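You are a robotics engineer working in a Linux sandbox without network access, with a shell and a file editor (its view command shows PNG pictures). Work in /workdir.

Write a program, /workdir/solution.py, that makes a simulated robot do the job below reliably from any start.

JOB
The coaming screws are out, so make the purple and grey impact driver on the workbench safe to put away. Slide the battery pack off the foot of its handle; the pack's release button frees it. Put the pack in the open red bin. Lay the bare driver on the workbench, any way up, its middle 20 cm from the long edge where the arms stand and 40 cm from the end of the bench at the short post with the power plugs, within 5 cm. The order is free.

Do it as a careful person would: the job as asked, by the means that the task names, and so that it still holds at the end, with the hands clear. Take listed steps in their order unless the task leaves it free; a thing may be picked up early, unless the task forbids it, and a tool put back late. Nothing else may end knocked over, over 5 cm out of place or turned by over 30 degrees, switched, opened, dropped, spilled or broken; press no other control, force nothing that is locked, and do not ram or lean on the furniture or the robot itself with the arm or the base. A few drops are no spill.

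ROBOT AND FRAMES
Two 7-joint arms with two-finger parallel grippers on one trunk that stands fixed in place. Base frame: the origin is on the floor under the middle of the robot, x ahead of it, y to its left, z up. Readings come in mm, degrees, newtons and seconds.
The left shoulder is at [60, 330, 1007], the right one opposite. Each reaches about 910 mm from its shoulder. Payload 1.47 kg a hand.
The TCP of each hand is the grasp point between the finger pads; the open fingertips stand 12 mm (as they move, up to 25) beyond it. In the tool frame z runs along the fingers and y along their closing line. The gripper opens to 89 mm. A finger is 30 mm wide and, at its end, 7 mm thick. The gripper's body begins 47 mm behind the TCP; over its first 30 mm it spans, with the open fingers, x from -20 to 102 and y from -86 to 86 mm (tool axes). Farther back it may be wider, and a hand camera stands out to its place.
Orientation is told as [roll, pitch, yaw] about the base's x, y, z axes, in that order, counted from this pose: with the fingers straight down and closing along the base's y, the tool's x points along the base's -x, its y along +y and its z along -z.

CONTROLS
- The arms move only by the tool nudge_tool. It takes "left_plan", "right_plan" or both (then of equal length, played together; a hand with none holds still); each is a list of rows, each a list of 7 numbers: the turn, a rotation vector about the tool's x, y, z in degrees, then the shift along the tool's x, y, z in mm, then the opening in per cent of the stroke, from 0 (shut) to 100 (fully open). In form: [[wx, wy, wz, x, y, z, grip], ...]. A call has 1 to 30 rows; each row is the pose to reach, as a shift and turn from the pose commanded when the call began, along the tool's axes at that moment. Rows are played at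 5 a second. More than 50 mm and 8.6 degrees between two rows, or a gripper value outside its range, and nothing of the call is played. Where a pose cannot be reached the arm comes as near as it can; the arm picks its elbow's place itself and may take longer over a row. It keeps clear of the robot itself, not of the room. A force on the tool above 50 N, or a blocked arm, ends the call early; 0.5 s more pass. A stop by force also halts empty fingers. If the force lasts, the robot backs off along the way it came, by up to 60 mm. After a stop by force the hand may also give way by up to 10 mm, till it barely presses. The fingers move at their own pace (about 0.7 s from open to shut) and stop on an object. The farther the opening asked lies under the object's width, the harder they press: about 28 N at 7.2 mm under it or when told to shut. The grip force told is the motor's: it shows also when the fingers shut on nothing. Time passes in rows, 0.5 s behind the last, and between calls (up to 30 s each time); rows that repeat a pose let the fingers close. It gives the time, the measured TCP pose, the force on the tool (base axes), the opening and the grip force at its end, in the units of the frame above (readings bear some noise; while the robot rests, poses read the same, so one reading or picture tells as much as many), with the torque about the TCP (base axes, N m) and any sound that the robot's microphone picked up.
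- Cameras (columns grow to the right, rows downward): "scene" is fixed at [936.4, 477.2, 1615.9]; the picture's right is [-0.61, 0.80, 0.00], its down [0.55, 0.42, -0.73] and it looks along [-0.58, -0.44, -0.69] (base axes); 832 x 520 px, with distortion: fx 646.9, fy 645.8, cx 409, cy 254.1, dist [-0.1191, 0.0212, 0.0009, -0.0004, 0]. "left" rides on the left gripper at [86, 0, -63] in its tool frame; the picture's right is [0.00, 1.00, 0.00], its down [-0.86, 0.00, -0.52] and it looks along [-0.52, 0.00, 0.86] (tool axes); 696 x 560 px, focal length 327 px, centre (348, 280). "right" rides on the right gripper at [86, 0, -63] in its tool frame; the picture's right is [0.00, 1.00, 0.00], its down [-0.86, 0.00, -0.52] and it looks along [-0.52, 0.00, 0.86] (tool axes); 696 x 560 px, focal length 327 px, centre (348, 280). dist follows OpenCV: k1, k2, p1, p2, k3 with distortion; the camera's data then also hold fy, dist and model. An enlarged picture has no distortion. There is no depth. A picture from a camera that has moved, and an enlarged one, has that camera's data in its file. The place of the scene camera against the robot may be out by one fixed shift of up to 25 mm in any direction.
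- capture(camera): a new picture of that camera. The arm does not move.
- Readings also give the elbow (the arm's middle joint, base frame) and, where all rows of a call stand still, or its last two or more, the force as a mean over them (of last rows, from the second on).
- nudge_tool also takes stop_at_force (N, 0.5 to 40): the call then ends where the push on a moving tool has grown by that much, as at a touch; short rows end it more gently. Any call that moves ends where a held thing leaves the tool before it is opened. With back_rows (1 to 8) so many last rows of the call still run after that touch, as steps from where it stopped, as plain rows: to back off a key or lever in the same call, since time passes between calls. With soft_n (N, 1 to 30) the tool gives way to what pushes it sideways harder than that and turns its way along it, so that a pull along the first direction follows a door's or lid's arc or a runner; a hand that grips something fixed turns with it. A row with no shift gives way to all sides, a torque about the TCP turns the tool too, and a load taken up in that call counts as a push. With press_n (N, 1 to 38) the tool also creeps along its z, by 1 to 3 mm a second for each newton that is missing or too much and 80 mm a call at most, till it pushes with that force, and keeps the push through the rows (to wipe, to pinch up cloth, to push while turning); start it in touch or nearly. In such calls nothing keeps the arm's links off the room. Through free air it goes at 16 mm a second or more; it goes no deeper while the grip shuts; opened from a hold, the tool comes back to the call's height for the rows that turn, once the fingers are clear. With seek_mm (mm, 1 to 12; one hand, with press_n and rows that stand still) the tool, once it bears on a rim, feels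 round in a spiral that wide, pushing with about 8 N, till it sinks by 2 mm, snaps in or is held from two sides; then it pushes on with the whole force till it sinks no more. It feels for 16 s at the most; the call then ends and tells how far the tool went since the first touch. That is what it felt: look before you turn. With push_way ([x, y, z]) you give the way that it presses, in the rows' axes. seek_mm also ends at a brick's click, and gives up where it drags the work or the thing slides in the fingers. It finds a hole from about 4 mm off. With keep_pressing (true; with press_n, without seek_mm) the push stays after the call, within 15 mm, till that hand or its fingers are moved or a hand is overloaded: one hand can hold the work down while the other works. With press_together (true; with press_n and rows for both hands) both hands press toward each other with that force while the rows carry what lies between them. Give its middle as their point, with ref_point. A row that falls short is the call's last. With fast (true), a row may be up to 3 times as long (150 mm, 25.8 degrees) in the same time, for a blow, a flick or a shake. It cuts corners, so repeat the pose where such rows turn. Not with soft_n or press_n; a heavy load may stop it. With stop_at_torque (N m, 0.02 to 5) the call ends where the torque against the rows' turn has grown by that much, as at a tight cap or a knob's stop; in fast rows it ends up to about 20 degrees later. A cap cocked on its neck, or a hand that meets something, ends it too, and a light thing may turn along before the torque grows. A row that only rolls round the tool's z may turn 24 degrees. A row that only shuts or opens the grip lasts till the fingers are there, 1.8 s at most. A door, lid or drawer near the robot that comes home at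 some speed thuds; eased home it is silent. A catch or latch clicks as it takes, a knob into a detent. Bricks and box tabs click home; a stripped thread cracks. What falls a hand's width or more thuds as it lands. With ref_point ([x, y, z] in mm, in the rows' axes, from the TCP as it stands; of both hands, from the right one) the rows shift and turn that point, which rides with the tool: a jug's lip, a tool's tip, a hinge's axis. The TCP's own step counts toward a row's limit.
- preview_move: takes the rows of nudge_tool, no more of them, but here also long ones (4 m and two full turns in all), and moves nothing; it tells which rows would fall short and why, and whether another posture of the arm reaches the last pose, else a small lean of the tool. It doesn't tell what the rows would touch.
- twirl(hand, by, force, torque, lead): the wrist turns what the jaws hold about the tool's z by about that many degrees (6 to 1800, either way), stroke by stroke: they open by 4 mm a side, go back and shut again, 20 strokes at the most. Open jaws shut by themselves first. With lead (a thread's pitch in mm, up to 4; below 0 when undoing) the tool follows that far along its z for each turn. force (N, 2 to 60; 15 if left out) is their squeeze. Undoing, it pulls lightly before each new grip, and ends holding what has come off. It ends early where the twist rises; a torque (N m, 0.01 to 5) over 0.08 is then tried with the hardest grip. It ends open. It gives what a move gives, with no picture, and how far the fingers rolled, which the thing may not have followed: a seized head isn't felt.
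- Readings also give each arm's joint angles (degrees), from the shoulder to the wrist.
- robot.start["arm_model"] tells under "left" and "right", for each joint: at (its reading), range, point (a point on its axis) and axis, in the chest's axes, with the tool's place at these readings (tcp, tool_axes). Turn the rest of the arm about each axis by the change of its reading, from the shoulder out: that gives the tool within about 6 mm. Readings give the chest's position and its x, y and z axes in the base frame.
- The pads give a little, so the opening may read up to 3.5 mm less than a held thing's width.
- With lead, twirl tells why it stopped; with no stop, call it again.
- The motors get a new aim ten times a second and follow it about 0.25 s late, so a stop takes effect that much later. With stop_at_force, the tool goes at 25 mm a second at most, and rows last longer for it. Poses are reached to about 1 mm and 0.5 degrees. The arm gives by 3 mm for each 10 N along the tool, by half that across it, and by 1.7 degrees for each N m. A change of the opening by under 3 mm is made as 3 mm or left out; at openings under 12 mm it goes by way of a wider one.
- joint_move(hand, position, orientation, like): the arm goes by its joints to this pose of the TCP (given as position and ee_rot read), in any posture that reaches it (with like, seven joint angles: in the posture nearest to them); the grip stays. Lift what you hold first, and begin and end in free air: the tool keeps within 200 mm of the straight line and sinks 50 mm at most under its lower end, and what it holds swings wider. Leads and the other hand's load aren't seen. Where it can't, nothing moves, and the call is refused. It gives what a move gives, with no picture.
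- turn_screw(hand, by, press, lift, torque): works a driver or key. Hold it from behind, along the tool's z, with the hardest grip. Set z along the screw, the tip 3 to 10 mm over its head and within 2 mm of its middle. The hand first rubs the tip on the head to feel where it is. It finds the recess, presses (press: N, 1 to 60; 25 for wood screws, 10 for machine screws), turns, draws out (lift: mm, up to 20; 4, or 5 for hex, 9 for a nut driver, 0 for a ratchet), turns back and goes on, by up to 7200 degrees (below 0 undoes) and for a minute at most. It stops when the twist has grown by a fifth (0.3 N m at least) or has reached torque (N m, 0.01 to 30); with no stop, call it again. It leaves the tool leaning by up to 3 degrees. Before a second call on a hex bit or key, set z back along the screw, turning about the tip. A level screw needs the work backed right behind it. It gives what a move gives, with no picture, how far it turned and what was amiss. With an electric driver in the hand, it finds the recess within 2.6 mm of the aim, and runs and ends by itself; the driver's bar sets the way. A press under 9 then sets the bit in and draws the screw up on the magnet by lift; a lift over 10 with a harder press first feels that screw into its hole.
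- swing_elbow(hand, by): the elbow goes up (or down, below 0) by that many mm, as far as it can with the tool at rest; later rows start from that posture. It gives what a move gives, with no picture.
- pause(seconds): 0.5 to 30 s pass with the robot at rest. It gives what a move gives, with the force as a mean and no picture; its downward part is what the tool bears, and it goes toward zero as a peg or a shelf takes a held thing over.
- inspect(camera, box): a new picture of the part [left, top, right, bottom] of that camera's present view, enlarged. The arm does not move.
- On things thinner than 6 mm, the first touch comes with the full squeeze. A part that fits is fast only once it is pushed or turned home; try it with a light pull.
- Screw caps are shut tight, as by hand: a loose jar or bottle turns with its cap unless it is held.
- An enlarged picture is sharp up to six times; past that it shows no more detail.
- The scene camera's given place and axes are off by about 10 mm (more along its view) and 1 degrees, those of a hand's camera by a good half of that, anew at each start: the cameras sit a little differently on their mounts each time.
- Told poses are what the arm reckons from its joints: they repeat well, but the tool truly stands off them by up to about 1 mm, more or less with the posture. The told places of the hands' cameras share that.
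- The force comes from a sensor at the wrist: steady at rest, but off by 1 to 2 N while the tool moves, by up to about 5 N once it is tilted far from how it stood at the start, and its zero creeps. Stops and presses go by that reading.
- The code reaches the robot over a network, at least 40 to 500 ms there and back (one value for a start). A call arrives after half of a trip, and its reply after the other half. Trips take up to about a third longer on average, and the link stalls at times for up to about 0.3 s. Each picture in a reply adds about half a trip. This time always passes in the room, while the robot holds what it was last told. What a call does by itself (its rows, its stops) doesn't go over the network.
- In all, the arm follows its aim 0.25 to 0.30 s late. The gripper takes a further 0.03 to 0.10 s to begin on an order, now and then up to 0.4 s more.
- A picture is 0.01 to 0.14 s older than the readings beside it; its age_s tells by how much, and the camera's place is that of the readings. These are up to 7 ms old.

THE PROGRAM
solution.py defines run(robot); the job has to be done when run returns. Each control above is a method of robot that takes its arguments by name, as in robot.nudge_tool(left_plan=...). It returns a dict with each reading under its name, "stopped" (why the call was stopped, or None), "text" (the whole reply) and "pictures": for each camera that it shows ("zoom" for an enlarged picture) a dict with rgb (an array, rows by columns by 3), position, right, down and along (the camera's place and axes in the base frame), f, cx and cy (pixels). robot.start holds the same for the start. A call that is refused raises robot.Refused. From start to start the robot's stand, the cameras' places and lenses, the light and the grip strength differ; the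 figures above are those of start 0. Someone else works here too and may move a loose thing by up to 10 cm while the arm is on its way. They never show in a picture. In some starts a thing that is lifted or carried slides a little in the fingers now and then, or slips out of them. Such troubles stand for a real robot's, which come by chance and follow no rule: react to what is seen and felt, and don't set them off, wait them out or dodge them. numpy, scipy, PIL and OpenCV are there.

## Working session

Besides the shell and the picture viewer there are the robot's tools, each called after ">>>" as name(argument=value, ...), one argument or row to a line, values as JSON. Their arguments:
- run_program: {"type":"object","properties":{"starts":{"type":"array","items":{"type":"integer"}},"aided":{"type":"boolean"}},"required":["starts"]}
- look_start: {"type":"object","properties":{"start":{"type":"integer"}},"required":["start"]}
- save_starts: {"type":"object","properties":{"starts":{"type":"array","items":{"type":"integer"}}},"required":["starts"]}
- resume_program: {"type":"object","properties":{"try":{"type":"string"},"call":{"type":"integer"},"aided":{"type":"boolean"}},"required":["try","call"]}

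Start 0 reads:
clock: 0.0
left_position: [354.2, 167.1, 1184.6]
left_ee_rot: [0.0, 0.0, 0.0]
left_wrist_force: [0.0, 0.0, 0.0]
left_torque: [0.0, 0.0, 0.0]
left_finger_gap: 88.8
left_grip_force: 0.1
left_joint angles: [74.9, -28.1, -30.2, 102.4, -14.0, 102.0, -135.3]
left_elbow: [60.0, 431.9, 1287.0]
right_position: [357.8, -160.7, 1183.2]
right_ee_rot: [-0.1, -0.1, 0.1]
right_wrist_force: [0.0, 0.0, 0.0]
right_torque: [0.0, 0.0, 0.0]
right_finger_gap: 88.8
right_grip_force: 0.1
right_joint angles: [70.3, -25.8, -27.7, 102.1, -12.0, 100.9, -137.3]
right_elbow: [53.9, -419.1, 1291.0]
chest position: [-0.1, 0.0, 1006.9]
chest axes: [[1.0, 0.0004, 0.0], [-0.0004, 1.0, 0.0], [0.0, 0.0, 1.0]]
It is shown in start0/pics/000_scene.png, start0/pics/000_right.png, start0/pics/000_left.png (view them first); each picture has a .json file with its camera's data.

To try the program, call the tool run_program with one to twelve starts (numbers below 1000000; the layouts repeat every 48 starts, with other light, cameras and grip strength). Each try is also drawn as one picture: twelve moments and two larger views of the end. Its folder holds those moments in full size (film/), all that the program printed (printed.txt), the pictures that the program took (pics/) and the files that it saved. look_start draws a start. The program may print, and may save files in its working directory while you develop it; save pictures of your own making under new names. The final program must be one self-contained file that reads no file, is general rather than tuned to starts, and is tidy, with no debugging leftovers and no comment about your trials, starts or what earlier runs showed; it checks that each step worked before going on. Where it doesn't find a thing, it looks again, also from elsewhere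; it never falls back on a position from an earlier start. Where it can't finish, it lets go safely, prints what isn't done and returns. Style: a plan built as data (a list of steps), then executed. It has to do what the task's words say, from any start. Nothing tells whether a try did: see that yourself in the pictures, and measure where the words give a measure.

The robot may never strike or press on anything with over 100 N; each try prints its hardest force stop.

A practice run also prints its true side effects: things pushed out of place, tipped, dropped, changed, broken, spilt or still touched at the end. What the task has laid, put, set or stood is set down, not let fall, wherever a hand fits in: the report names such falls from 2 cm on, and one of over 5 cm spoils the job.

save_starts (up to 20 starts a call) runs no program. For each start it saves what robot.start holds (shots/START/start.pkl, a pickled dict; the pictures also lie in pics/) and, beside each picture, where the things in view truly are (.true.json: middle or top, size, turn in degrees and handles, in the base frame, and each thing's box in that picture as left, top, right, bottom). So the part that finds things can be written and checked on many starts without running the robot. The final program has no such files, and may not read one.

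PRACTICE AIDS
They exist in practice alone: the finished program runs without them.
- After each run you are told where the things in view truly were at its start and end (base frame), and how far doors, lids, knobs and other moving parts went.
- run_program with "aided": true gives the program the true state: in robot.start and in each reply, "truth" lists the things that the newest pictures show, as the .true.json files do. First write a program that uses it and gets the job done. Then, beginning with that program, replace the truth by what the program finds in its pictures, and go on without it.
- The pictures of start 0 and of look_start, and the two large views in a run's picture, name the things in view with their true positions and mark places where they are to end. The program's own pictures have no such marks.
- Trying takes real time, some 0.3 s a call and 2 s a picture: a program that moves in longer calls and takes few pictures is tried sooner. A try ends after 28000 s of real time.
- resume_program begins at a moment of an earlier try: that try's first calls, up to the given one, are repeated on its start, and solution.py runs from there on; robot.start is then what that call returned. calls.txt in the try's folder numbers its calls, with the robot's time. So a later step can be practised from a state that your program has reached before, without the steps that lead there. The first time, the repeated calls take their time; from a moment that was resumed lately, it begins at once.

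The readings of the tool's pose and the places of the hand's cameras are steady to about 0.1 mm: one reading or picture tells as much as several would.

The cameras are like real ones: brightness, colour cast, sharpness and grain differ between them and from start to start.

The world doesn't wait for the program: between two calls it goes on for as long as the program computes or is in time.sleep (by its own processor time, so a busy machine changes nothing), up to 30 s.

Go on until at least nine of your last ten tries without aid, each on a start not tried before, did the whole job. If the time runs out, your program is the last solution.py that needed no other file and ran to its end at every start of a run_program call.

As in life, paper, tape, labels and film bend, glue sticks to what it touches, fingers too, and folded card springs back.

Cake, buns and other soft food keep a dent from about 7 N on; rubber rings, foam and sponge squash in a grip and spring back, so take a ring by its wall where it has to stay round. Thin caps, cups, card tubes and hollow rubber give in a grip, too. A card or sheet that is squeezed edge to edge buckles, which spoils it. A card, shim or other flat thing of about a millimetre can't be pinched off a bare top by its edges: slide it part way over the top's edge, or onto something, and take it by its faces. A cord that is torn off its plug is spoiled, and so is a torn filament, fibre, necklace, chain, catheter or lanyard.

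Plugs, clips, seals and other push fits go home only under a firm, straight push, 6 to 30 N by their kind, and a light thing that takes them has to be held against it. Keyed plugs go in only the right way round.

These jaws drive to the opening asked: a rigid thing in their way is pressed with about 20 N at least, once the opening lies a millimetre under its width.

```bash
cd /workdir; ls -laR . | head -50; cat start0/pics/*.json; nproc; free -g; python3 -c "import numpy, scipy, cv2, PIL; print(numpy.__version__, scipy.__version__, cv2.__version__, PIL.__version__)"; python3 --version; pip list 2>/dev/null
```

```text
.:
total 16
drwxr-xr-x  4 agent agent 4096 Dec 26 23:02 .
drwxr-xr-x 22 root  root  4096 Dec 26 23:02 ..
drwxr-xr-x  2 agent agent 4096 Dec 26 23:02 pics
drwxr-xr-x  3 agent agent 4096 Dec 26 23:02 start0

./pics:
total 8
drwxr-xr-x 2 agent agent 4096 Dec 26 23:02 .
drwxr-xr-x 4 agent agent 4096 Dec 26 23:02 ..

./start0:
total 12
drwxr-xr-x 3 agent agent 4096 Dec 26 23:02 .
drwxr-xr-x 4 agent agent 4096 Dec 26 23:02 ..
drwxr-xr-x 2 agent agent 4096 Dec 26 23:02 pics

./start0/pics:
total 1480
drwxr-xr-x 2 agent agent   4096 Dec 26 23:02 .
drwxr-xr-x 3 agent agent   4096 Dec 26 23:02 ..
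-rw-r--r-- 1 agent agent    189 Jan  1  1970 000_left.json
-rw-r--r-- 1 agent agent 417741 Jan  1  1970 000_left.png
-rw-r--r-- 1 agent agent    195 Jan  1  1970 000_right.json
-rw-r--r-- 1 agent agent 475272 Jan  1  1970 000_right.png
-rw-r--r-- 1 agent agent    274 Jan  1  1970 000_scene.json
-rw-r--r-- 1 agent agent 596185 Jan  1  1970 000_scene.png
{"position": [268.3, 167.9, 1248.1], "right": [-0.0018, 1.0, 0.0013], "down": [0.8554, 0.0009, 0.518], "along": [0.518, 0.002, -0.8554], "f": 327.0, "cx": 348.0, "cy": 280.0, "age_s": 0.02}{"position": [271.3, -159.2, 1246.4], "right": [-0.0025, 1.0, -0.0012], "down": [0.8548, 0.0028, 0.5189], "along": [0.5189, 0.0002, -0.8548], "f": 327.0, "cx": 348.0, "cy": 280.0, "age_s": 0.025}{"position": [936.4, 477.2, 1615.9], "right": [-0.6054, 0.7959, 0.0], "down": [0.5481, 0.4169, -0.7251], "along": [-0.5772, -0.439, -0.6886], "f": 646.9, "cx": 409.0, "cy": 254.1, "fy": 645.8, "dist": [-0.1191, 0.0212, 0.0009, -0.0004, 0], "model": "radial", "age_s": 0.031}2
               total        used        free      shared  buff/cache   available
Mem:               3           0           3           0           0           3
Swap:              0           0           0
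2.3.5 1.16.1 4.12.0 12.3.0
Python 3.13.15
```

View /workdir/start0/pics/000_scene.png

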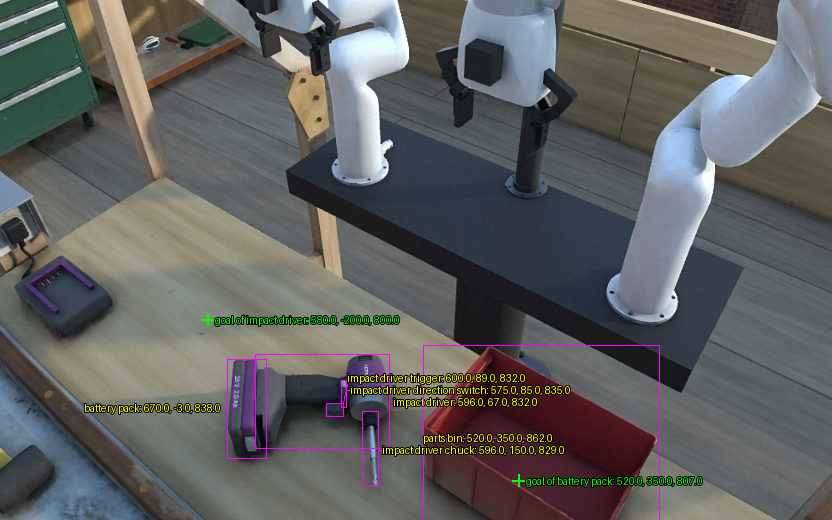

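View /workdir/start0/pics/000_right.png

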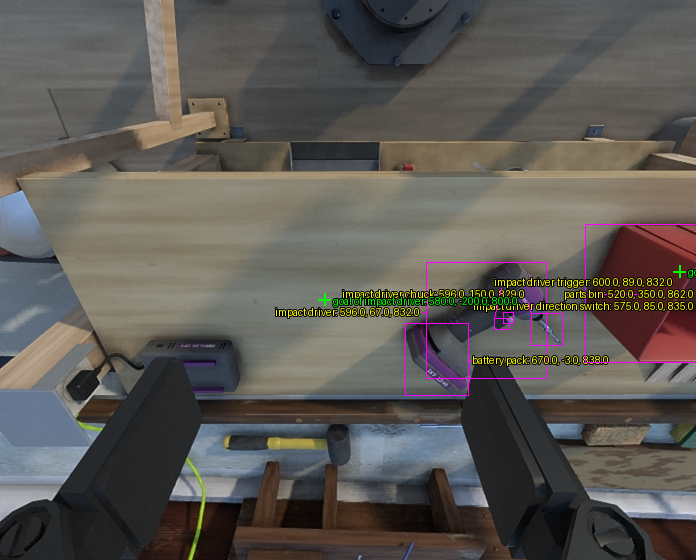

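View /workdir/start0/pics/000_left.png

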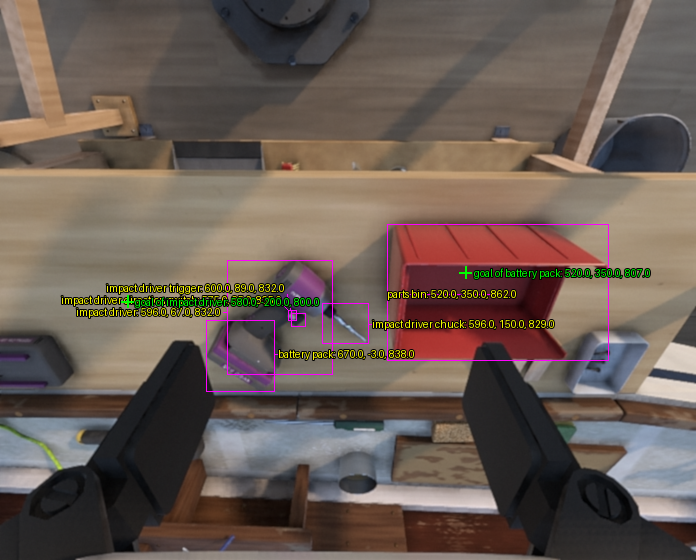

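>>> save_starts(
  starts=[0,1,2,3,4,5,6,7,8,9,10,11,12,13,14,15,16,17,18,19],
)

```text
shots/0: start.pkl, pics/000_scene.true.json, pics/000_right.true.json, pics/000_left.true.json
shots/1: start.pkl, pics/000_scene.true.json, pics/000_right.true.json, pics/000_left.true.json
shots/2: start.pkl, pics/000_scene.true.json, pics/000_right.true.json, pics/000_left.true.json
shots/3: start.pkl, pics/000_scene.true.json, pics/000_right.true.json, pics/000_left.true.json
shots/4: start.pkl, pics/000_scene.true.json, pics/000_right.true.json, pics/000_left.true.json
shots/5: start.pkl, pics/000_scene.true.json, pics/000_right.true.json, pics/000_left.true.json
shots/6: start.pkl, pics/000_scene.true.json, pics/000_right.true.json, pics/000_left.true.json
shots/7: start.pkl, pics/000_scene.true.json, pics/000_right.true.json, pics/000_left.true.json
shots/8: start.pkl, pics/000_scene.true.json, pics/000_right.true.json, pics/000_left.true.json
shots/9: start.pkl, pics/000_scene.true.json, pics/000_right.true.json, pics/000_left.true.json
shots/10: start.pkl, pics/000_scene.true.json, pics/000_right.true.json, pics/000_left.true.json
shots/11: start.pkl, pics/000_scene.true.json, pics/000_right.true.json, pics/000_left.true.json
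shots/12: start.pkl, pics/000_scene.true.json, pics/000_right.true.json, pics/000_left.true.json
shots/13: start.pkl, pics/000_scene.true.json, pics/000_right.true.json, pics/000_left.true.json
shots/14: start.pkl, pics/000_scene.true.json, pics/000_right.true.json, pics/000_left.true.json
shots/15: start.pkl, pics/000_scene.true.json, pics/000_right.true.json, pics/000_left.true.json
shots/16: start.pkl, pics/000_scene.true.json, pics/000_right.true.json, pics/000_left.true.json
shots/17: start.pkl, pics/000_scene.true.json, pics/000_right.true.json, pics/000_left.true.json
shots/18: start.pkl, pics/000_scene.true.json, pics/000_right.true.json, pics/000_left.true.json
shots/19: start.pkl, pics/000_scene.true.json, pics/000_right.true.json, pics/000_left.true.json
```

>>> look_start(
  start=1,
)

```text
clock: 0.0
left_position: [350.3, 175.7, 1227.8]
left_ee_rot: [0.0, 0.1, 0.3]
left_wrist_force: [0.0, 0.0, 0.0]
left_torque: [0.0, 0.0, 0.0]
left_finger_gap: 88.7
left_grip_force: 0.1
left_joint angles: [46.0, -20.8, -12.3, 93.0, -4.5, 107.4, -146.6]
left_elbow: [28.9, 378.0, 1299.0]
right_position: [353.7, -169.0, 1180.4]
right_ee_rot: [0.0, -0.1, 0.0]
right_wrist_force: [0.0, 0.0, 0.0]
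right_torque: [0.0, 0.0, 0.0]
right_finger_gap: 88.7
right_grip_force: 0.0
right_joint angles: [70.2, -27.8, -27.5, 103.8, -12.7, 100.9, -137.1]
right_elbow: [50.9, -428.0, 1288.0]
chest position: [0.1, -0.0, 1007.0]
chest axes: [[1.0, 0.0004, 0.0], [-0.0004, 1.0, 0.0], [0.0, 0.0, 1.0]]
pictures: runs/002_start1/pics/000_scene.png, runs/002_start1/pics/000_right.png, runs/002_start1/pics/000_left.png
```

>>> save_starts(
  starts=[20,21,22,23,24,25,26,27,28,29,30,31,32,33,34,35,36,37,38,39],
)

```text
shots/20: start.pkl, pics/000_scene.true.json, pics/000_right.true.json, pics/000_left.true.json
shots/21: start.pkl, pics/000_scene.true.json, pics/000_right.true.json, pics/000_left.true.json
shots/22: start.pkl, pics/000_scene.true.json, pics/000_right.true.json, pics/000_left.true.json
shots/23: start.pkl, pics/000_scene.true.json, pics/000_right.true.json, pics/000_left.true.json
shots/24: start.pkl, pics/000_scene.true.json, pics/000_right.true.json, pics/000_left.true.json
shots/25: start.pkl, pics/000_scene.true.json, pics/000_right.true.json, pics/000_left.true.json
shots/26: start.pkl, pics/000_scene.true.json, pics/000_right.true.json, pics/000_left.true.json
shots/27: start.pkl, pics/000_scene.true.json, pics/000_right.true.json, pics/000_left.true.json
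shots/28: start.pkl, pics/000_scene.true.json, pics/000_right.true.json, pics/000_left.true.json
shots/29: start.pkl, pics/000_scene.true.json, pics/000_right.true.json, pics/000_left.true.json
shots/30: start.pkl, pics/000_scene.true.json, pics/000_right.true.json, pics/000_left.true.json
shots/31: start.pkl, pics/000_scene.true.json, pics/000_right.true.json, pics/000_left.true.json
shots/32: start.pkl, pics/000_scene.true.json, pics/000_right.true.json, pics/000_left.true.json
shots/33: start.pkl, pics/000_scene.true.json, pics/000_right.true.json, pics/000_left.true.json
shots/34: start.pkl, pics/000_scene.true.json, pics/000_right.true.json, pics/000_left.true.json
shots/35: start.pkl, pics/000_scene.true.json, pics/000_right.true.json, pics/000_left.true.json
shots/36: start.pkl, pics/000_scene.true.json, pics/000_right.true.json, pics/000_left.true.json
shots/37: start.pkl, pics/000_scene.true.json, pics/000_right.true.json, pics/000_left.true.json
shots/38: start.pkl, pics/000_scene.true.json, pics/000_right.true.json, pics/000_left.true.json
shots/39: start.pkl, pics/000_scene.true.json, pics/000_right.true.json, pics/000_left.true.json
```

>>> save_starts(
  starts=[40,41,42,43,44,45,46,47],
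)

```text
shots/40: start.pkl, pics/000_scene.true.json, pics/000_right.true.json, pics/000_left.true.json
shots/41: start.pkl, pics/000_scene.true.json, pics/000_right.true.json, pics/000_left.true.json
shots/42: start.pkl, pics/000_scene.true.json, pics/000_right.true.json, pics/000_left.true.json
shots/43: start.pkl, pics/000_scene.true.json, pics/000_right.true.json, pics/000_left.true.json
shots/44: start.pkl, pics/000_scene.true.json, pics/000_right.true.json, pics/000_left.true.json
shots/45: start.pkl, pics/000_scene.true.json, pics/000_right.true.json, pics/000_left.true.json
shots/46: start.pkl, pics/000_scene.true.json, pics/000_right.true.json, pics/000_left.true.json
shots/47: start.pkl, pics/000_scene.true.json, pics/000_right.true.json, pics/000_left.true.json
```

```bash
cd /workdir; ls shots/0 shots/0/pics; cat shots/0/pics/000_scene.true.json; echo; cat shots/0/pics/000_left.true.json; echo; python3 -c "
import pickle
d=pickle.load(open('shots/0/start.pkl','rb'))
for k,v in d.items():
    if k=='pictures':
        for c,p in v.items(): print(c,{a:(b if a!='rgb' else b.shape) for a,b in p.items()})
    else: print(k,repr(v))
"
```

```text
shots/0:
pics
start.pkl

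shots/0/pics:
000_left.json
000_left.png
000_left.true.json
000_right.json
000_right.png
000_right.true.json
000_scene.json
000_scene.png
000_scene.true.json
{"time_s": 0.0, "things": [{"name": "impact driver", "centre": [596.0, 67.0, 832.0], "size": [114.0, 70.0, 178.0], "yaw": 44.0, "tilt": 87, "foot_top_z": [793.0, 872.0], "box": [255, 354, 389, 448]}, {"name": "battery pack", "centre": [670.0, -3.0, 838.0], "size": [114.0, 76.0, 44.0], "yaw": 44.0, "tilt": 87, "foot_top_z": [799.0, 877.0], "box": [227, 359, 266, 458]}, {"name": "parts bin", "centre": [520.0, 350.0, 862.0], "size": [150.0, 235.0, 125.0], "yaw": -180.0, "tilt": 0, "foot_top_z": [800.0, 925.0], "handles": [[520.0, 465.0, 865.0]], "box": [423, 345, 659, 537]}, {"name": "staging bench top", "top": [596.0, 80.0, 800.0], "size": [1340.0, 422.0], "yaw": 90.0}, {"name": "impact driver direction switch", "centre": [575.0, 85.0, 835.0], "moves": "slides", "axis": [0.04, -0.04, -1.0], "now": -4.0, "shut_open": [-4.0, 4.0], "box": [341, 380, 346, 407]}, {"name": "impact driver chuck", "centre": [596.0, 150.0, 829.0], "moves": "turns", "axis": [0.72, 0.69, 0.0], "pivot": [651.0, 204.0, 829.0], "now": -0.0, "shut_open": [0.0, 360.0], "box": [362, 411, 378, 485]}, {"name": "impact driver trigger", "centre": [600.0, 89.0, 832.0], "moves": "slides", "axis": [-0.72, -0.69, 0.0], "now": -0.0, "shut_open": [0.0, 8.0], "box": [326, 403, 343, 416]}]}
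{"time_s": 0.0, "things": [{"name": "impact driver", "centre": [596.0, 67.0, 832.0], "size": [114.0, 70.0, 178.0], "yaw": 44.0, "tilt": 87, "foot_top_z": [793.0, 872.0], "box": [227, 260, 332, 374]}, {"name": "battery pack", "centre": [670.0, -3.0, 838.0], "size": [114.0, 76.0, 44.0], "yaw": 44.0, "tilt": 87, "foot_top_z": [799.0, 877.0], "box": [206, 320, 274, 391]}, {"name": "parts bin", "centre": [520.0, 350.0, 862.0], "size": [150.0, 235.0, 125.0], "yaw": -180.0, "tilt": 0, "foot_top_z": [800.0, 925.0], "handles": [[520.0, 465.0, 865.0]], "box": [387, 224, 608, 360]}, {"name": "staging bench top", "top": [596.0, 80.0, 800.0], "size": [1340.0, 422.0], "yaw": 90.0}, {"name": "impact driver direction switch", "centre": [575.0, 85.0, 835.0], "moves": "slides", "axis": [0.04, -0.04, -1.0], "now": -4.0, "shut_open": [-4.0, 4.0], "box": [288, 310, 296, 320]}, {"name": "impact driver chuck", "centre": [596.0, 150.0, 829.0], "moves": "turns", "axis": [0.72, 0.69, 0.0], "pivot": [651.0, 204.0, 829.0], "now": -0.0, "shut_open": [0.0, 360.0], "box": [322, 303, 368, 343]}, {"name": "impact driver trigger", "centre": [600.0, 89.0, 832.0], "moves": "slides", "axis": [-0.72, -0.69, 0.0], "now": -0.0, "shut_open": [0.0, 8.0], "box": [291, 313, 305, 326]}]}
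stopped None
text 'clock: 0.0\nleft_position: [354.2, 167.1, 1184.6]\nleft_ee_rot: [0.0, 0.0, 0.0]\nleft_wrist_force: [0.0, 0.0, 0.0]\nleft_torque: [0.0, 0.0, 0.0]\nleft_finger_gap: 88.8\nleft_grip_force: 0.1\nleft_joint angles: [74.9, -28.1, -30.2, 102.4, -14.0, 102.0, -135.3]\nleft_elbow: [60.0, 431.9, 1287.0]\nright_position: [357.8, -160.7, 1183.2]\nright_ee_rot: [-0.1, -0.1, 0.1]\nright_wrist_force: [0.0, 0.0, 0.0]\nright_torque: [0.0, 0.0, 0.0]\nright_finger_gap: 88.8\nright_grip_force: 0.1\nright_joint angles: [70.3, -25.8, -27.7, 102.1, -12.0, 100.9, -137.3]\nright_elbow: [53.9, -419.1, 1291.0]\nchest position: [-0.1, 0.0, 1006.9]\nchest axes: [[1.0, 0.0004, 0.0], [-0.0004, 1.0, 0.0], [0.0, 0.0, 1.0]]'
clock 0.0
left_position [354.2, 167.1, 1184.6]
left_ee_rot [0.0, 0.0, 0.0]
left_wrist_force [0.0, 0.0, 0.0]
left_torque [0.0, 0.0, 0.0]
left_finger_gap 88.8
left_grip_force 0.1
left_joint angles [74.9, -28.1, -30.2, 102.4, -14.0, 102.0, -135.3]
left_elbow [60.0, 431.9, 1287.0]
right_position [357.8, -160.7, 1183.2]
right_ee_rot [-0.1, -0.1, 0.1]
right_wrist_force [0.0, 0.0, 0.0]
right_torque [0.0, 0.0, 0.0]
right_finger_gap 88.8
right_grip_force 0.1
right_joint angles [70.3, -25.8, -27.7, 102.1, -12.0, 100.9, -137.3]
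right_elbow [53.9, -419.1, 1291.0]
chest position [-0.1, 0.0, 1006.9]
chest axes [[1.0, 0.0004, 0.0], [-0.0004, 1.0, 0.0], [0.0, 0.0, 1.0]]
scene {'position': array([ 936.4,  477.2, 1615.9]), 'right': array([-0.6054,  0.7959,  0.    ]), 'down': array([ 0.5481,  0.4169, -0.7251]), 'along': array([-0.5772, -0.439 , -0.6886]), 'f': 646.9, 'cx': 409.0, 'cy': 254.1, 'fy': 645.8, 'dist': array([-0.1191,  0.0212,  0.0009, -0.0004,  0.    ]), 'model': 'radial', 'age_s': 0.031, 'rgb': (520, 832, 3)}
right {'position': array([ 271.3, -159.2, 1246.4]), 'right': array([-0.0025,  1.    , -0.0012]), 'down': array([0.8548, 0.0028, 0.5189]), 'along': array([ 5.189e-01,  2.000e-04, -8.548e-01]), 'f': 327.0, 'cx': 348.0, 'cy': 280.0, 'age_s': 0.025, 'rgb': (560, 696, 3)}
left {'position': array([ 268.3,  167.9, 1248.1]), 'right': array([-0.0018,  1.    ,  0.0013]), 'down': array([0.8554, 0.0009, 0.518 ]), 'along': array([ 0.518 ,  0.002 , -0.8554]), 'f': 327.0, 'cx': 348.0, 'cy': 280.0, 'age_s': 0.02, 'rgb': (560, 696, 3)}
arm_model {'left': {'at': [74.9, -28.1, -30.25, 102.43, -14.03, 101.99, -135.28], 'range': [[-175.0, 175.0], [-116.0, 118.0], [-175.0, 175.0], [-3.0, 181.0], [-175.0, 175.0], [-95.0, 178.0], [-175.0, 175.0]], 'point': [[60.0, 330.0, 0.0], [60.0, 330.0, 0.0], [24.0, 463.2, 258.5], [60.0, 431.5, 279.8], [300.3, 220.1, 424.4], [300.3, 220.1, 424.4], [354.2, 166.7, 327.4]], 'axis': [[0.0, 0.0, -1.0], [0.9655, 0.2605, 0.0], [0.1227, -0.4547, -0.8821], [0.7183, 0.6541, -0.2373], [-0.6952, 0.6882, -0.2074], [0.7035, 0.7107, 0.0], [0.0003, -0.0003, 1.0]], 'slides': [False, False, False, False, False, False, False], 'tcp': [354.2, 166.7, 177.6], 'tool_axes': [[-1.0, -0.0002, 0.0003], [-0.0002, 1.0, 0.0003], [-0.0003, 0.0003, -1.0]]}, 'right': {'at': [70.34, -25.83, -27.71, 102.12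, -12.02, 100.87, -137.31], 'range': [[-175.0, 175.0], [-116.0, 118.0], [-175.0, 175.0], [-3.0, 181.0], [-175.0, 175.0], [-95.0, 178.0], [-175.0, 175.0]], 'point': [[60.0, -330.0, 0.0], [60.0, -330.0, 0.0], [17.0, -450.2, 263.7], [54.1, -419.0, 284.0], [301.4, -212.1, 422.9], [301.4, -212.1, 422.9], [357.4, -160.7, 325.9]], 'axis': [[0.0, 0.0, 1.0], [-0.9417, 0.3364, 0.0], [-0.1466, -0.4103, 0.9001], [-0.6929, 0.692, 0.2026], [0.721, 0.6669, 0.1881], [-0.6787, 0.7344, -0.002], [0.001, -0.0018, -1.0]], 'slides': [False, False, False, False, False, False, False], 'tcp': [357.5, -160.9, 176.1], 'tool_axes': [[-1.0, -0.0008, -0.001], [-0.0008, 1.0, -0.0018], [0.001, -0.0018, -1.0]]}}
```

```bash
cd /workdir; mkdir -p dev; cat > dev/tab.py <<'E'
import json,pickle
for s in range(48):
    T={}
    for c in ['scene','left','right']:
        for t in json.load(open(f'shots/{s}/pics/000_{c}.true.json'))['things']: T[t['name']]=t
    d=pickle.load(open(f'shots/{s}/start.pkl','rb'))
    D=T['impact driver'];P=T['battery pack'];B=T.get('parts bin');W=T['staging bench top']
    print(s,'D',D['centre'],D['size'],D['yaw'],D['tilt'],'P',P['centre'],P['size'],'B',B and (B['centre'],B['size'],B['yaw']),'W',W['top'],W['size'],W['yaw'],T['impact driver direction switch']['axis'][2],T['impact driver direction switch']['now'], set(T)-{'impact driver','battery pack','parts bin','staging bench top','impact driver direction switch','impact driver chuck','impact driver trigger'})
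E
python3 dev/tab.py | sed 's/\.0//g'
cat > dev/mont.py <<'E'
import sys,pickle,numpy as np,cv2
def mont(ims,cols,out,scale=1.0):
    ims=[cv2.resize(i,None,fx=scale,fy=scale,interpolation=cv2.INTER_AREA) for i in ims]
    h=max(i.shape[0] for i in ims);w=max(i.shape[1] for i in ims)
    rows=(len(ims)+cols-1)//cols
    M=np.zeros((rows*h,cols*w,3),np.uint8)
    for k,i in enumerate(ims): M[k//cols*h:k//cols*h+i.shape[0],k%cols*w:k%cols*w+i.shape[1]]=i
    cv2.imwrite(out,M)
if __name__=='__main__':
    cam=sys.argv[1];a=int(sys.argv[2]);b=int(sys.argv[3])
    ims=[]
    for s in range(a,b):
        im=pickle.load(open(f'shots/{s}/start.pkl','rb'))['pictures'][cam]['rgb'][:,:,::-1].copy()
        cv2.putText(im,str(s),(10,40),0,1.3,(0,255,255),3);ims.append(im)
    mont(ims,4,f'dev/m_{cam}_{a}.png',0.58)
E
python3 dev/mont.py scene 0 16; python3 dev/mont.py right 0 12
```

```text
0 D [596, 67, 832] [114, 70, 178] 44 87 P [670, -3, 838] [114, 76, 44] B ([520, 350, 862], [150, 235, 125], -180) W [596, 80, 800] [1340, 422] 90 -1 -4 set()
1 D [546, 17, 832] [114, 70, 178] 44 87 P [620, -53, 838] [114, 76, 44] B ([470, 300, 862], [150, 235, 125], -180) W [546, 30, 800] [1340, 422] 90 -1 -4 set()
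2 D [596, -33, 832] [114, 70, 178] 44 87 P [670, -103, 838] [114, 76, 44] B ([520, 250, 862], [150, 235, 125], -180) W [596, -20, 800] [1340, 422] 90 -1 -4 set()Traceback (most recent call last):
  File "/workdir/dev/tab.py", line 8, in <module>
    print(s,'D',D['centre'],D['size'],D['yaw'],D['tilt'],'P',P['centre'],P['size'],'B',B and (B['centre'],B['size'],B['yaw']),'W',W['top'],W['size'],W['yaw'],T['impact driver direction switch']['axis'][2],T['impact driver direction switch']['now'], set(T)-{'impact driver','battery pack','parts bin','staging bench top','impact driver direction switch','impact driver chuck','impact driver trigger'})
                                                                                                                                                              ~^^^^^^^^^^^^^^^^^^^^^^^^^^^^^^^^^^
KeyError: 'impact driver direction switch'
```

View /workdir/dev/m_scene_0.png

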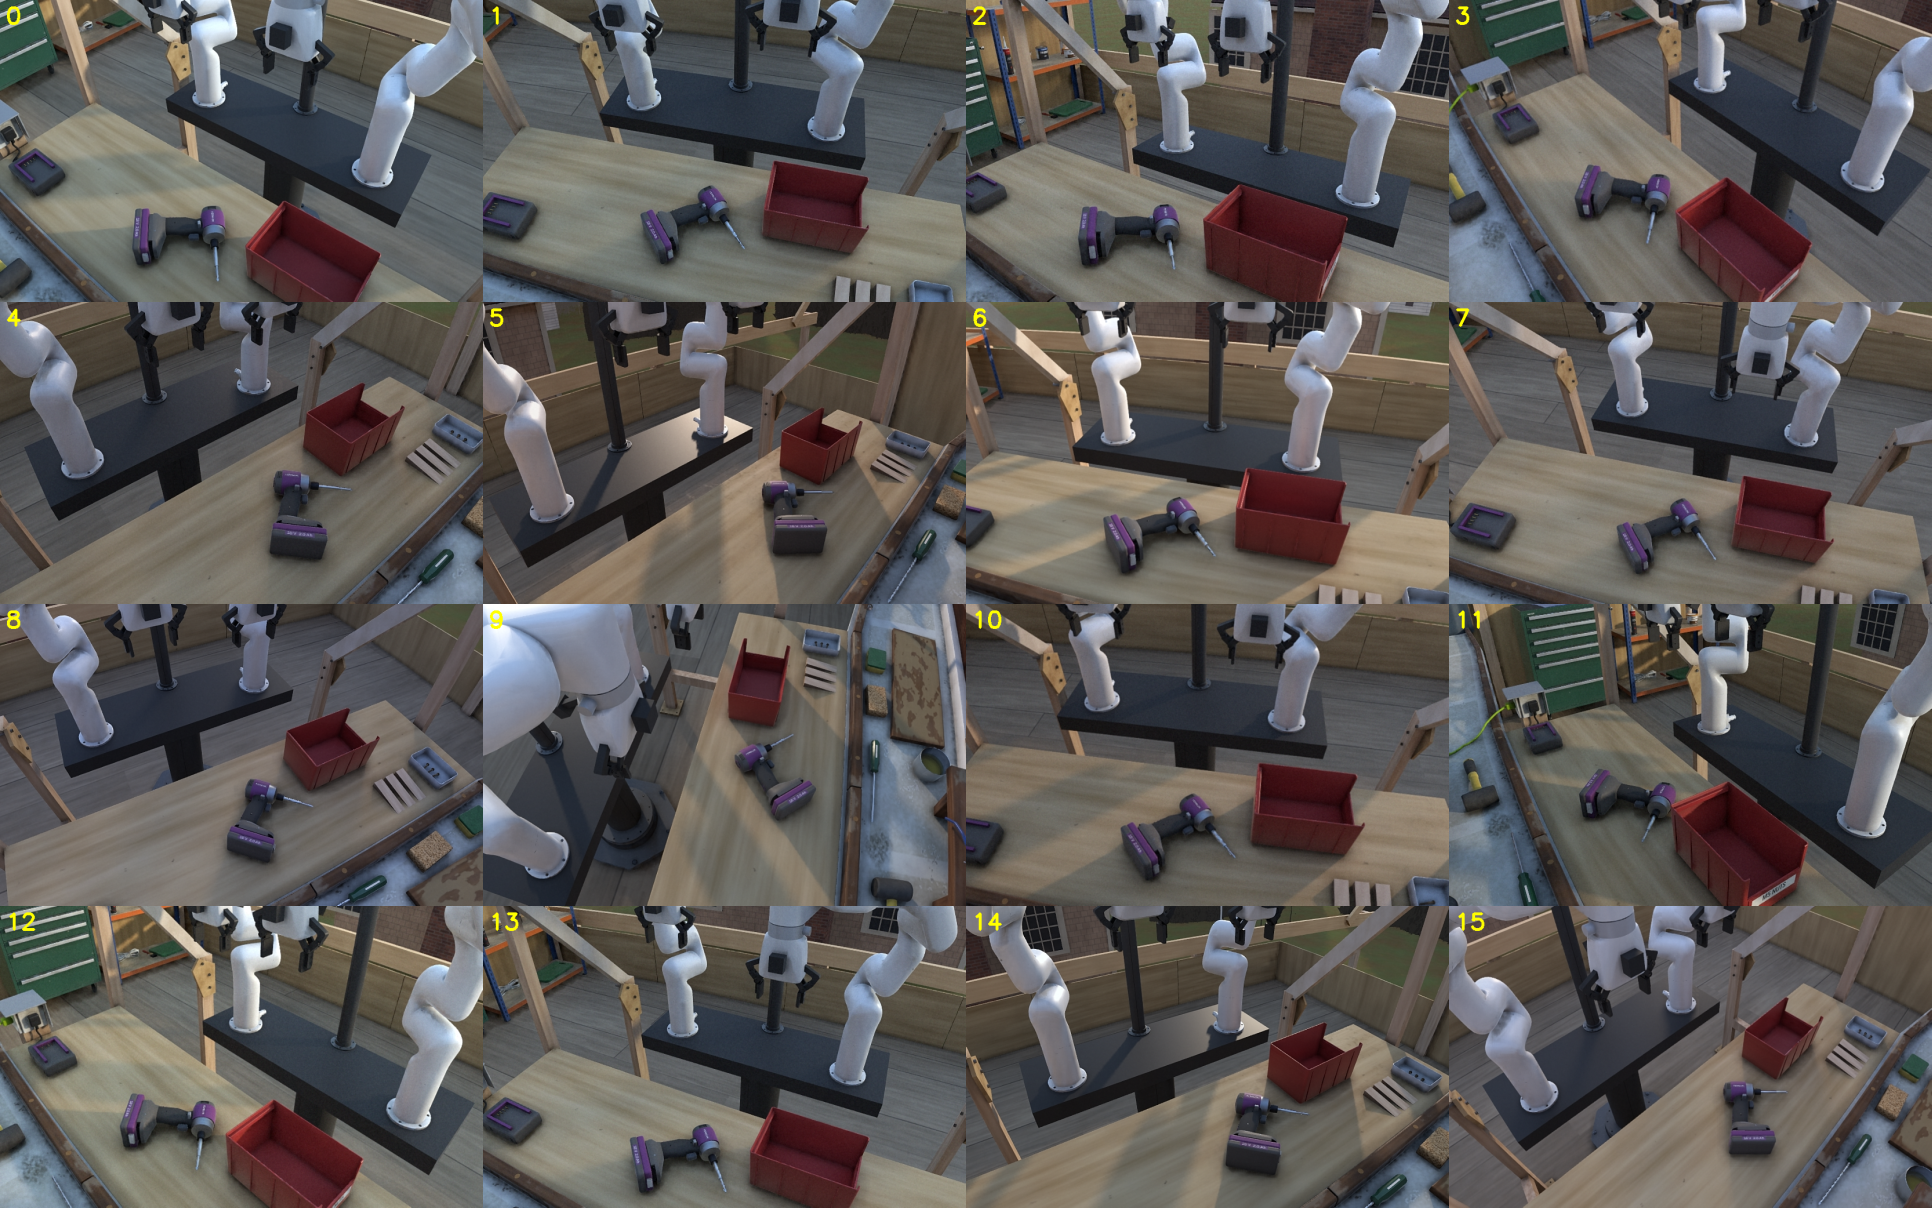

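```bash
cd /workdir; cat > dev/tab.py <<'E'
import json,pickle
for s in range(48):
    T={}
    for c in ['scene','left','right']:
        for t in json.load(open(f'shots/{s}/pics/000_{c}.true.json'))['things']: T[t['name']]=t
    d=pickle.load(open(f'shots/{s}/start.pkl','rb'))
    D=T['impact driver'];P=T['battery pack'];B=T.get('parts bin');W=T['staging bench top']
    print(s,'D',D['centre'],D['yaw'],D['tilt'],'P',P['centre'],'B',B and (B['centre'],B['yaw']),'W',W['top'],W['size'],W['yaw'],[round(v) for v in d['left_position']],[round(v) for v in d['right_position']],d['left_ee_rot'][2],d['pictures']['left']['f'],d['pictures']['right']['f'],'dist' in d['pictures']['left'], set(T)-{'impact driver','battery pack','parts bin','staging bench top','impact driver direction switch','impact driver chuck','impact driver trigger'} or '')
E
python3 dev/tab.py | sed 's/\.0//g'
```

```text
0 D [596, 67, 832] 44 87 P [670, -3, 838] B ([520, 350, 862], -180) W [596, 80, 800] [1340, 422] 90 [354, 167, 1185] [358, -161, 1183] 0 327 327 False 
1 D [546, 17, 832] 44 87 P [620, -53, 838] B ([470, 300, 862], -180) W [546, 30, 800] [1340, 422] 90 [350, 176, 1228] [354, -169, 1180] 0.3 327 327 False 
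2 D [596, -33, 832] 44 87 P [670, -103, 838] B ([520, 250, 862], -180) W [596, -20, 800] [1340, 422] 90 [378, 101, 1151] [340, -194, 1140] 0.1 327 327 False 
3 D [646, 17, 832] 44 87 P [720, -53, 838] B ([570, 300, 862], -180) W [646, 30, 800] [1340, 422] 90 [353, 171, 1231] [360, -154, 1149] 0.1 327 327 False 
4 D [596, 17, 832] 44 87 P [670, -53, 838] B ([520, 300, 862], -180) W [596, 30, 800] [1340, 422] 90 [373, 118, 1141] [371, -126, 1176] 0.1 327 327 False Traceback (most recent call last):
  File "/workdir/dev/tab.py", line 7, in <module>
    D=T['impact driver'];P=T['battery pack'];B=T.get('parts bin');W=T['staging bench top']
                                                                    ~^^^^^^^^^^^^^^^^^^^^^
KeyError: 'staging bench top'
```

View /workdir/dev/m_right_0.png

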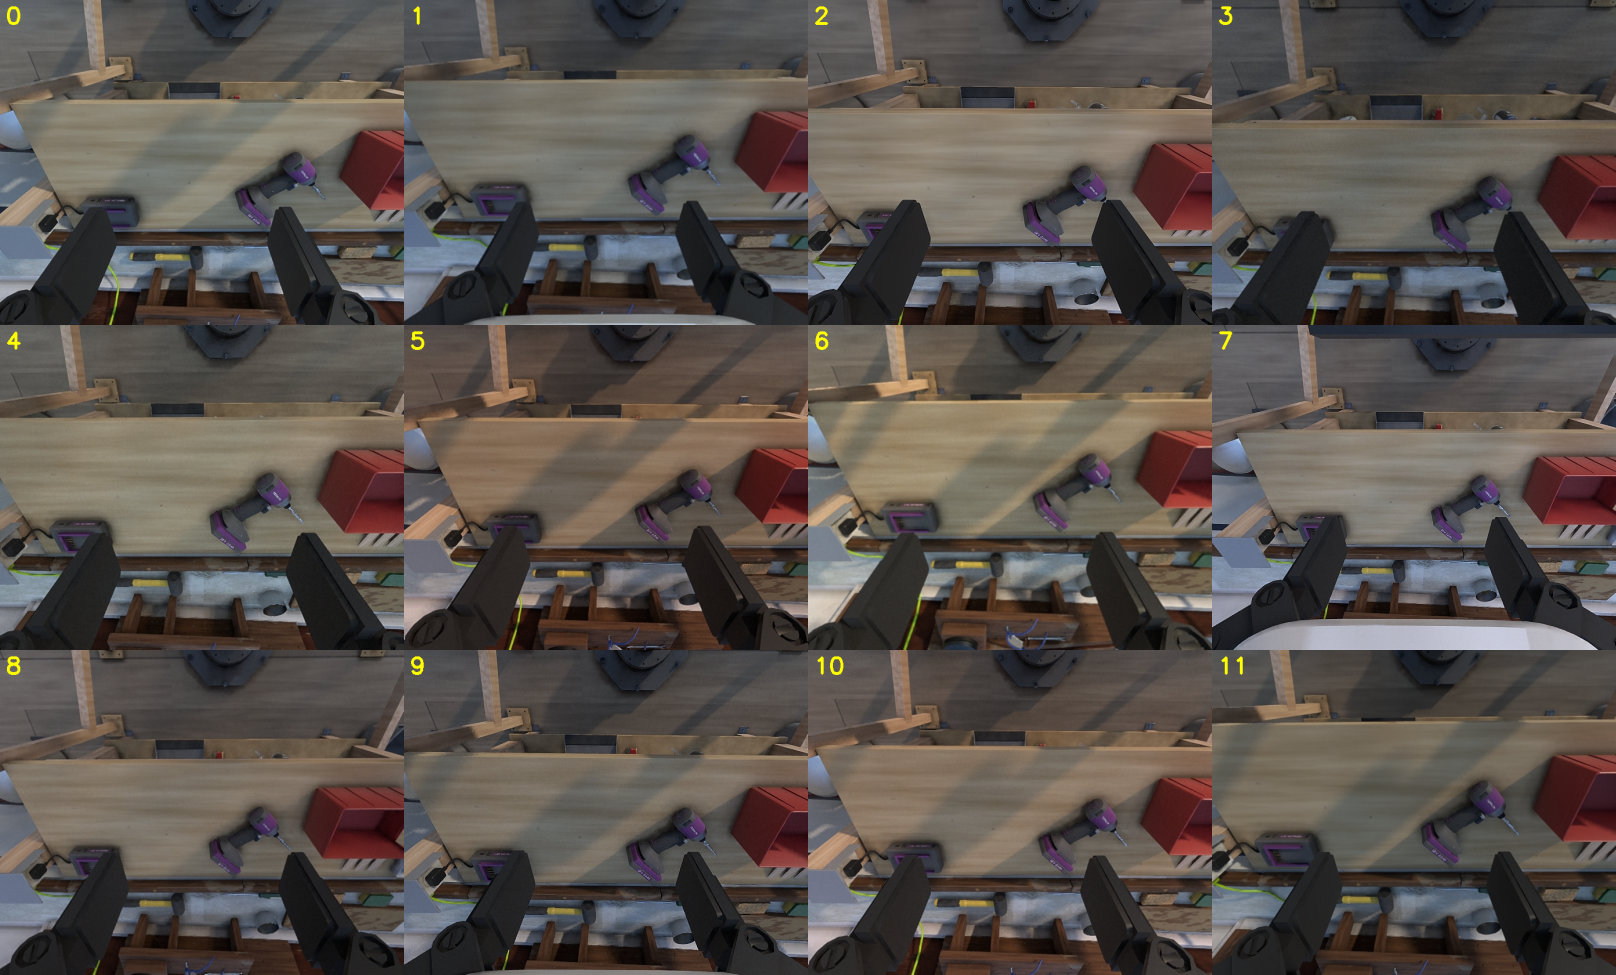

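```bash
cd /workdir; sed -i "s/W=T\['staging bench top'\]/W=T.get('staging bench top',dict(top=0,size=0,yaw=0))/" dev/tab.py; sed -i "s/'dist' in d\['pictures'\]\['left'\]/d['pictures']['left']['rgb'].shape[:2]/" dev/tab.py; python3 dev/tab.py | sed 's/\.0//g'
```

```text
0 D [596, 67, 832] 44 87 P [670, -3, 838] B ([520, 350, 862], -180) W [596, 80, 800] [1340, 422] 90 [354, 167, 1185] [358, -161, 1183] 0 327 327 (560, 696) 
1 D [546, 17, 832] 44 87 P [620, -53, 838] B ([470, 300, 862], -180) W [546, 30, 800] [1340, 422] 90 [350, 176, 1228] [354, -169, 1180] 0.3 327 327 (560, 696) 
2 D [596, -33, 832] 44 87 P [670, -103, 838] B ([520, 250, 862], -180) W [596, -20, 800] [1340, 422] 90 [378, 101, 1151] [340, -194, 1140] 0.1 327 327 (560, 696) 
3 D [646, 17, 832] 44 87 P [720, -53, 838] B ([570, 300, 862], -180) W [646, 30, 800] [1340, 422] 90 [353, 171, 1231] [360, -154, 1149] 0.1 327 327 (560, 696) 
4 D [596, 17, 832] 44 87 P [670, -53, 838] B ([520, 300, 862], -180) W [596, 30, 800] [1340, 422] 90 [373, 118, 1141] [371, -126, 1176] 0.1 327 327 (560, 696) 
5 D [596, 67, 832] 44 87 P [670, -3, 838] B ([520, 350, 862], 180) W 0 0 0 [357, 159, 1221] [363, -149, 1212] -0.1 327 327 (560, 696) 
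6 D [546, 17, 832] 44 87 P [620, -53, 838] B ([470, 300, 862], -180) W [546, 30, 800] [1340, 422] 90 [356, 161, 1216] [351, -174, 1222] -0.1 327 327 (560, 696) 
7 D [596, -33, 832] 44 87 P [670, -103, 838] B ([520, 250, 862], -180) W [596, -20, 800] [1340, 422] 90 [372, 122, 1153] [331, -210, 1241] 0 327 327 (560, 696) 
8 D [646, 17, 832] 44 87 P [720, -53, 838] B ([570, 300, 862], 180) W [646, 30, 800] [1340, 422] 90 [368, 133, 1172] [371, -125, 1223] 0 327 327 (560, 696) 
9 D [596, 17, 832] 44 87 P [670, -53, 838] B ([520, 300, 862], -180) W 0 0 0 [374, 116, 1187] [354, -169, 1166] 0.1 327 327 (560, 696) 
10 D [596, 67, 832] 44 87 P [670, -3, 838] B ([520, 350, 862], -180) W [596, 80, 800] [1340, 422] 90 [338, 197, 1141] [363, -146, 1196] 0 327 327 (560, 696) 
11 D [546, 17, 832] 44 87 P [620, -53, 838] B ([470, 300, 862], 180) W [546, 30, 800] [1340, 422] 90 [360, 153, 1224] [372, -121, 1166] 0 327 327 (560, 696) {'impact driver pack release button'}
12 D [596, -33, 832] 44 87 P [670, -103, 838] B ([520, 250, 862], -180) W [596, -20, 800] [1340, 422] 90 [383, 82, 1226] [351, -173, 1184] 0 327 327 (560, 696) 
13 D [646, 17, 832] 44 87 P [720, -53, 838] B ([570, 300, 862], -180) W [646, 30, 800] [1340, 422] 90 [367, 138, 1153] [349, -177, 1237] 0.1 327 327 (560, 696) 
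14 D [596, 17, 832] 44 87 P [670, -53, 838] B ([520, 300, 862], 180) W [596, 30, 800] [1340, 422] 90 [351, 174, 1204] [364, -145, 1244] 0 327 327 (560, 696) 
15 D [596, 67, 832] 44 87 P [670, -3, 838] B ([520, 350, 862], -180) W 0 0 0 [342, 190, 1220] [374, -114, 1210] -0.1 327 327 (560, 696) 
16 D [546, 17, 832] 44 87 P [620, -53, 838] B ([470, 300, 862], 180) W [546, 30, 800] [1340, 422] 90 [358, 159, 1236] [356, -164, 1176] 0 327 327 (560, 696) 
17 D [596, -33, 832] 44 87 P [670, -103, 838] B ([520, 250, 862], -180) W 0 0 0 [372, 121, 1191] [353, -169, 1207] 0 327 327 (560, 696) 
18 D [646, 17, 832] 44 87 P [720, -53, 838] B ([570, 300, 862], 180) W [646, 30, 800] [1340, 422] 90 [349, 177, 1214] [362, -149, 1237] 0 327 327 (560, 696) 
19 D [596, 17, 832] 44 87 P [670, -53, 838] B ([520, 300, 862], -180) W [596, 30, 800] [1340, 422] 90 [353, 169, 1223] [370, -128, 1139] 0 327 327 (560, 696) 
20 D [596, 67, 832] 44 87 P [670, -3, 838] B ([520, 350, 862], -180) W 0 0 0 [339, 196, 1168] [360, -156, 1154] 0 327 327 (560, 696) 
21 D [546, 17, 832] 44 87 P [620, -53, 838] B ([470, 300, 862], -180) W [546, 30, 800] [1340, 422] 90 [353, 169, 1173] [354, -166, 1153] 0 327 327 (560, 696) 
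22 D [596, -33, 832] 44 87 P [670, -103, 838] B ([520, 250, 862], -180) W [596, -20, 800] [1340, 422] 90 [360, 155, 1160] [330, -210, 1162] 0 327 327 (560, 696) 
23 D [646, 17, 832] 44 87 P [720, -53, 838] B ([570, 300, 862], 180) W 0 0 0 [356, 163, 1218] [352, -171, 1155] 0.1 327 327 (560, 696) 
24 D [596, 17, 832] 44 87 P [670, -53, 838] B ([520, 300, 862], -180) W [596, 30, 800] [1340, 422] 90 [352, 174, 1222] [433, -236, 1191] 0.1 327 327 (560, 696) 
25 D [596, 67, 832] 44 87 P [670, -3, 838] B ([520, 350, 862], 180) W [596, 80, 800] [1340, 422] 90 [359, 156, 1162] [372, -120, 1244] 0 327 327 (560, 696) 
26 D [546, 17, 832] 44 87 P [620, -53, 838] B ([470, 300, 862], -180) W [546, 30, 800] [1340, 422] 90 [363, 149, 1231] [348, -178, 1185] 0.1 327 327 (560, 696) 
27 D [596, -33, 832] 44 87 P [670, -103, 838] B ([520, 250, 862], -180) W [596, -20, 800] [1340, 422] 90 [363, 147, 1139] [354, -168, 1236] 0 327 327 (560, 696) 
28 D [646, 17, 832] 44 87 P [720, -53, 838] B ([570, 300, 862], -180) W [646, 30, 800] [1340, 422] 90 [369, 129, 1236] [363, -147, 1209] 0.1 327 327 (560, 696) 
29 D [596, 17, 832] 44 87 P [670, -53, 838] B ([520, 300, 862], -180) W [596, 30, 800] [1340, 422] 90 [373, 118, 1205] [356, -164, 1224] 0.1 327 327 (560, 696) 
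30 D [596, 67, 832] 44 87 P [670, -3, 838] B ([520, 350, 862], 180) W [596, 80, 800] [1340, 422] 90 [360, 157, 1219] [381, -90, 1142] 0.1 327 327 (560, 696) 
31 D [546, 17, 832] 44 87 P [620, -53, 838] B ([470, 300, 862], -180) W [546, 30, 800] [1340, 422] 90 [357, 161, 1209] [370, -127, 1159] 0 327 327 (560, 696) {'impact driver pack release button'}
32 D [596, -33, 832] 44 87 P [670, -103, 838] B ([520, 250, 862], -180) W [596, -20, 800] [1340, 422] 90 [311, 74, 1237] [351, -173, 1208] 0 327 327 (560, 696) 
33 D [646, 17, 832] 44 87 P [720, -53, 838] B ([570, 300, 862], -180) W [646, 30, 800] [1340, 422] 90 [347, 183, 1150] [354, -168, 1177] 0.1 327 327 (560, 696) 
34 D [596, 17, 832] 44 87 P [670, -53, 838] B ([520, 300, 862], -180) W [596, 30, 800] [1340, 422] 90 [369, 132, 1208] [360, -156, 1182] -0.1 327 327 (560, 696) 
35 D [546, 17, 832] 44 87 P [620, -53, 838] B ([470, 300, 862], 180) W [546, 30, 800] [1340, 422] 90 [359, 158, 1205] [372, -123, 1176] 0.1 327 327 (560, 696) 
36 D [596, -33, 832] 44 87 P [670, -103, 838] B ([520, 250, 862], -180) W [596, -20, 800] [1340, 422] 90 [380, 96, 1205] [343, -189, 1220] 0 327 327 (560, 696) 
37 D [646, 17, 832] 44 87 P [720, -53, 838] B ([570, 300, 862], -180) W [646, 30, 800] [1340, 422] 90 [354, 168, 1166] [361, -154, 1158] 0 327 327 (560, 696) 
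38 D [596, 17, 832] 44 87 P [670, -53, 838] B ([520, 300, 862], 180) W [596, 30, 800] [1340, 422] 90 [364, 144, 1179] [364, -144, 1229] 0 327 327 (560, 696) 
39 D [596, -33, 832] 44 87 P [670, -103, 838] B ([520, 250, 862], -180) W [596, -20, 800] [1340, 422] 90 [382, 84, 1191] [336, -202, 1214] 0 327 327 (560, 696) 
40 D [646, 17, 832] 44 87 P [720, -53, 838] B ([570, 300, 862], -180) W [646, 30, 800] [1340, 422] 90 [345, 186, 1213] [359, -156, 1245] 0 327 327 (560, 696) 
41 D [596, 17, 832] 44 87 P [670, -53, 838] B ([520, 300, 862], -180) W [596, 30, 800] [1340, 422] 90 [353, 170, 1201] [345, -186, 1159] 0 327 327 (560, 696) 
42 D [646, 17, 832] 44 87 P [720, -53, 838] B ([570, 300, 862], 180) W [646, 30, 800] [1340, 422] 90 [352, 173, 1210] [363, -146, 1217] 0 327 327 (560, 696) 
43 D [596, 17, 832] 44 87 P [670, -53, 838] B ([520, 300, 862], -180) W [596, 30, 800] [1340, 422] 90 [362, 150, 1217] [344, -188, 1171] 0.1 327 327 (560, 696) 
44 D [646, 17, 832] 44 87 P [720, -53, 838] B ([570, 300, 862], 180) W [646, 30, 800] [1340, 422] 90 [360, 154, 1176] [370, -128, 1231] -0.1 327 327 (560, 696) 
45 D [596, 17, 832] 44 87 P [670, -53, 838] B ([520, 300, 862], -180) W [596, 30, 800] [1340, 422] 90 [360, 154, 1233] [349, -178, 1208] 0 327 327 (560, 696) 
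46 D [596, 17, 832] 44 87 P [670, -53, 838] B ([520, 300, 862], 180) W [596, 30, 800] [1340, 422] 90 [368, 134, 1207] [358, -158, 1240] 0 327 327 (560, 696) 
47 D [596, 17, 832] 44 87 P [670, -53, 838] B ([520, 300, 862], 180) W [596, 30, 800] [1340, 422] 90 [374, 118, 1201] [362, -151, 1230] 0.1 327 327 (560, 696) 
```

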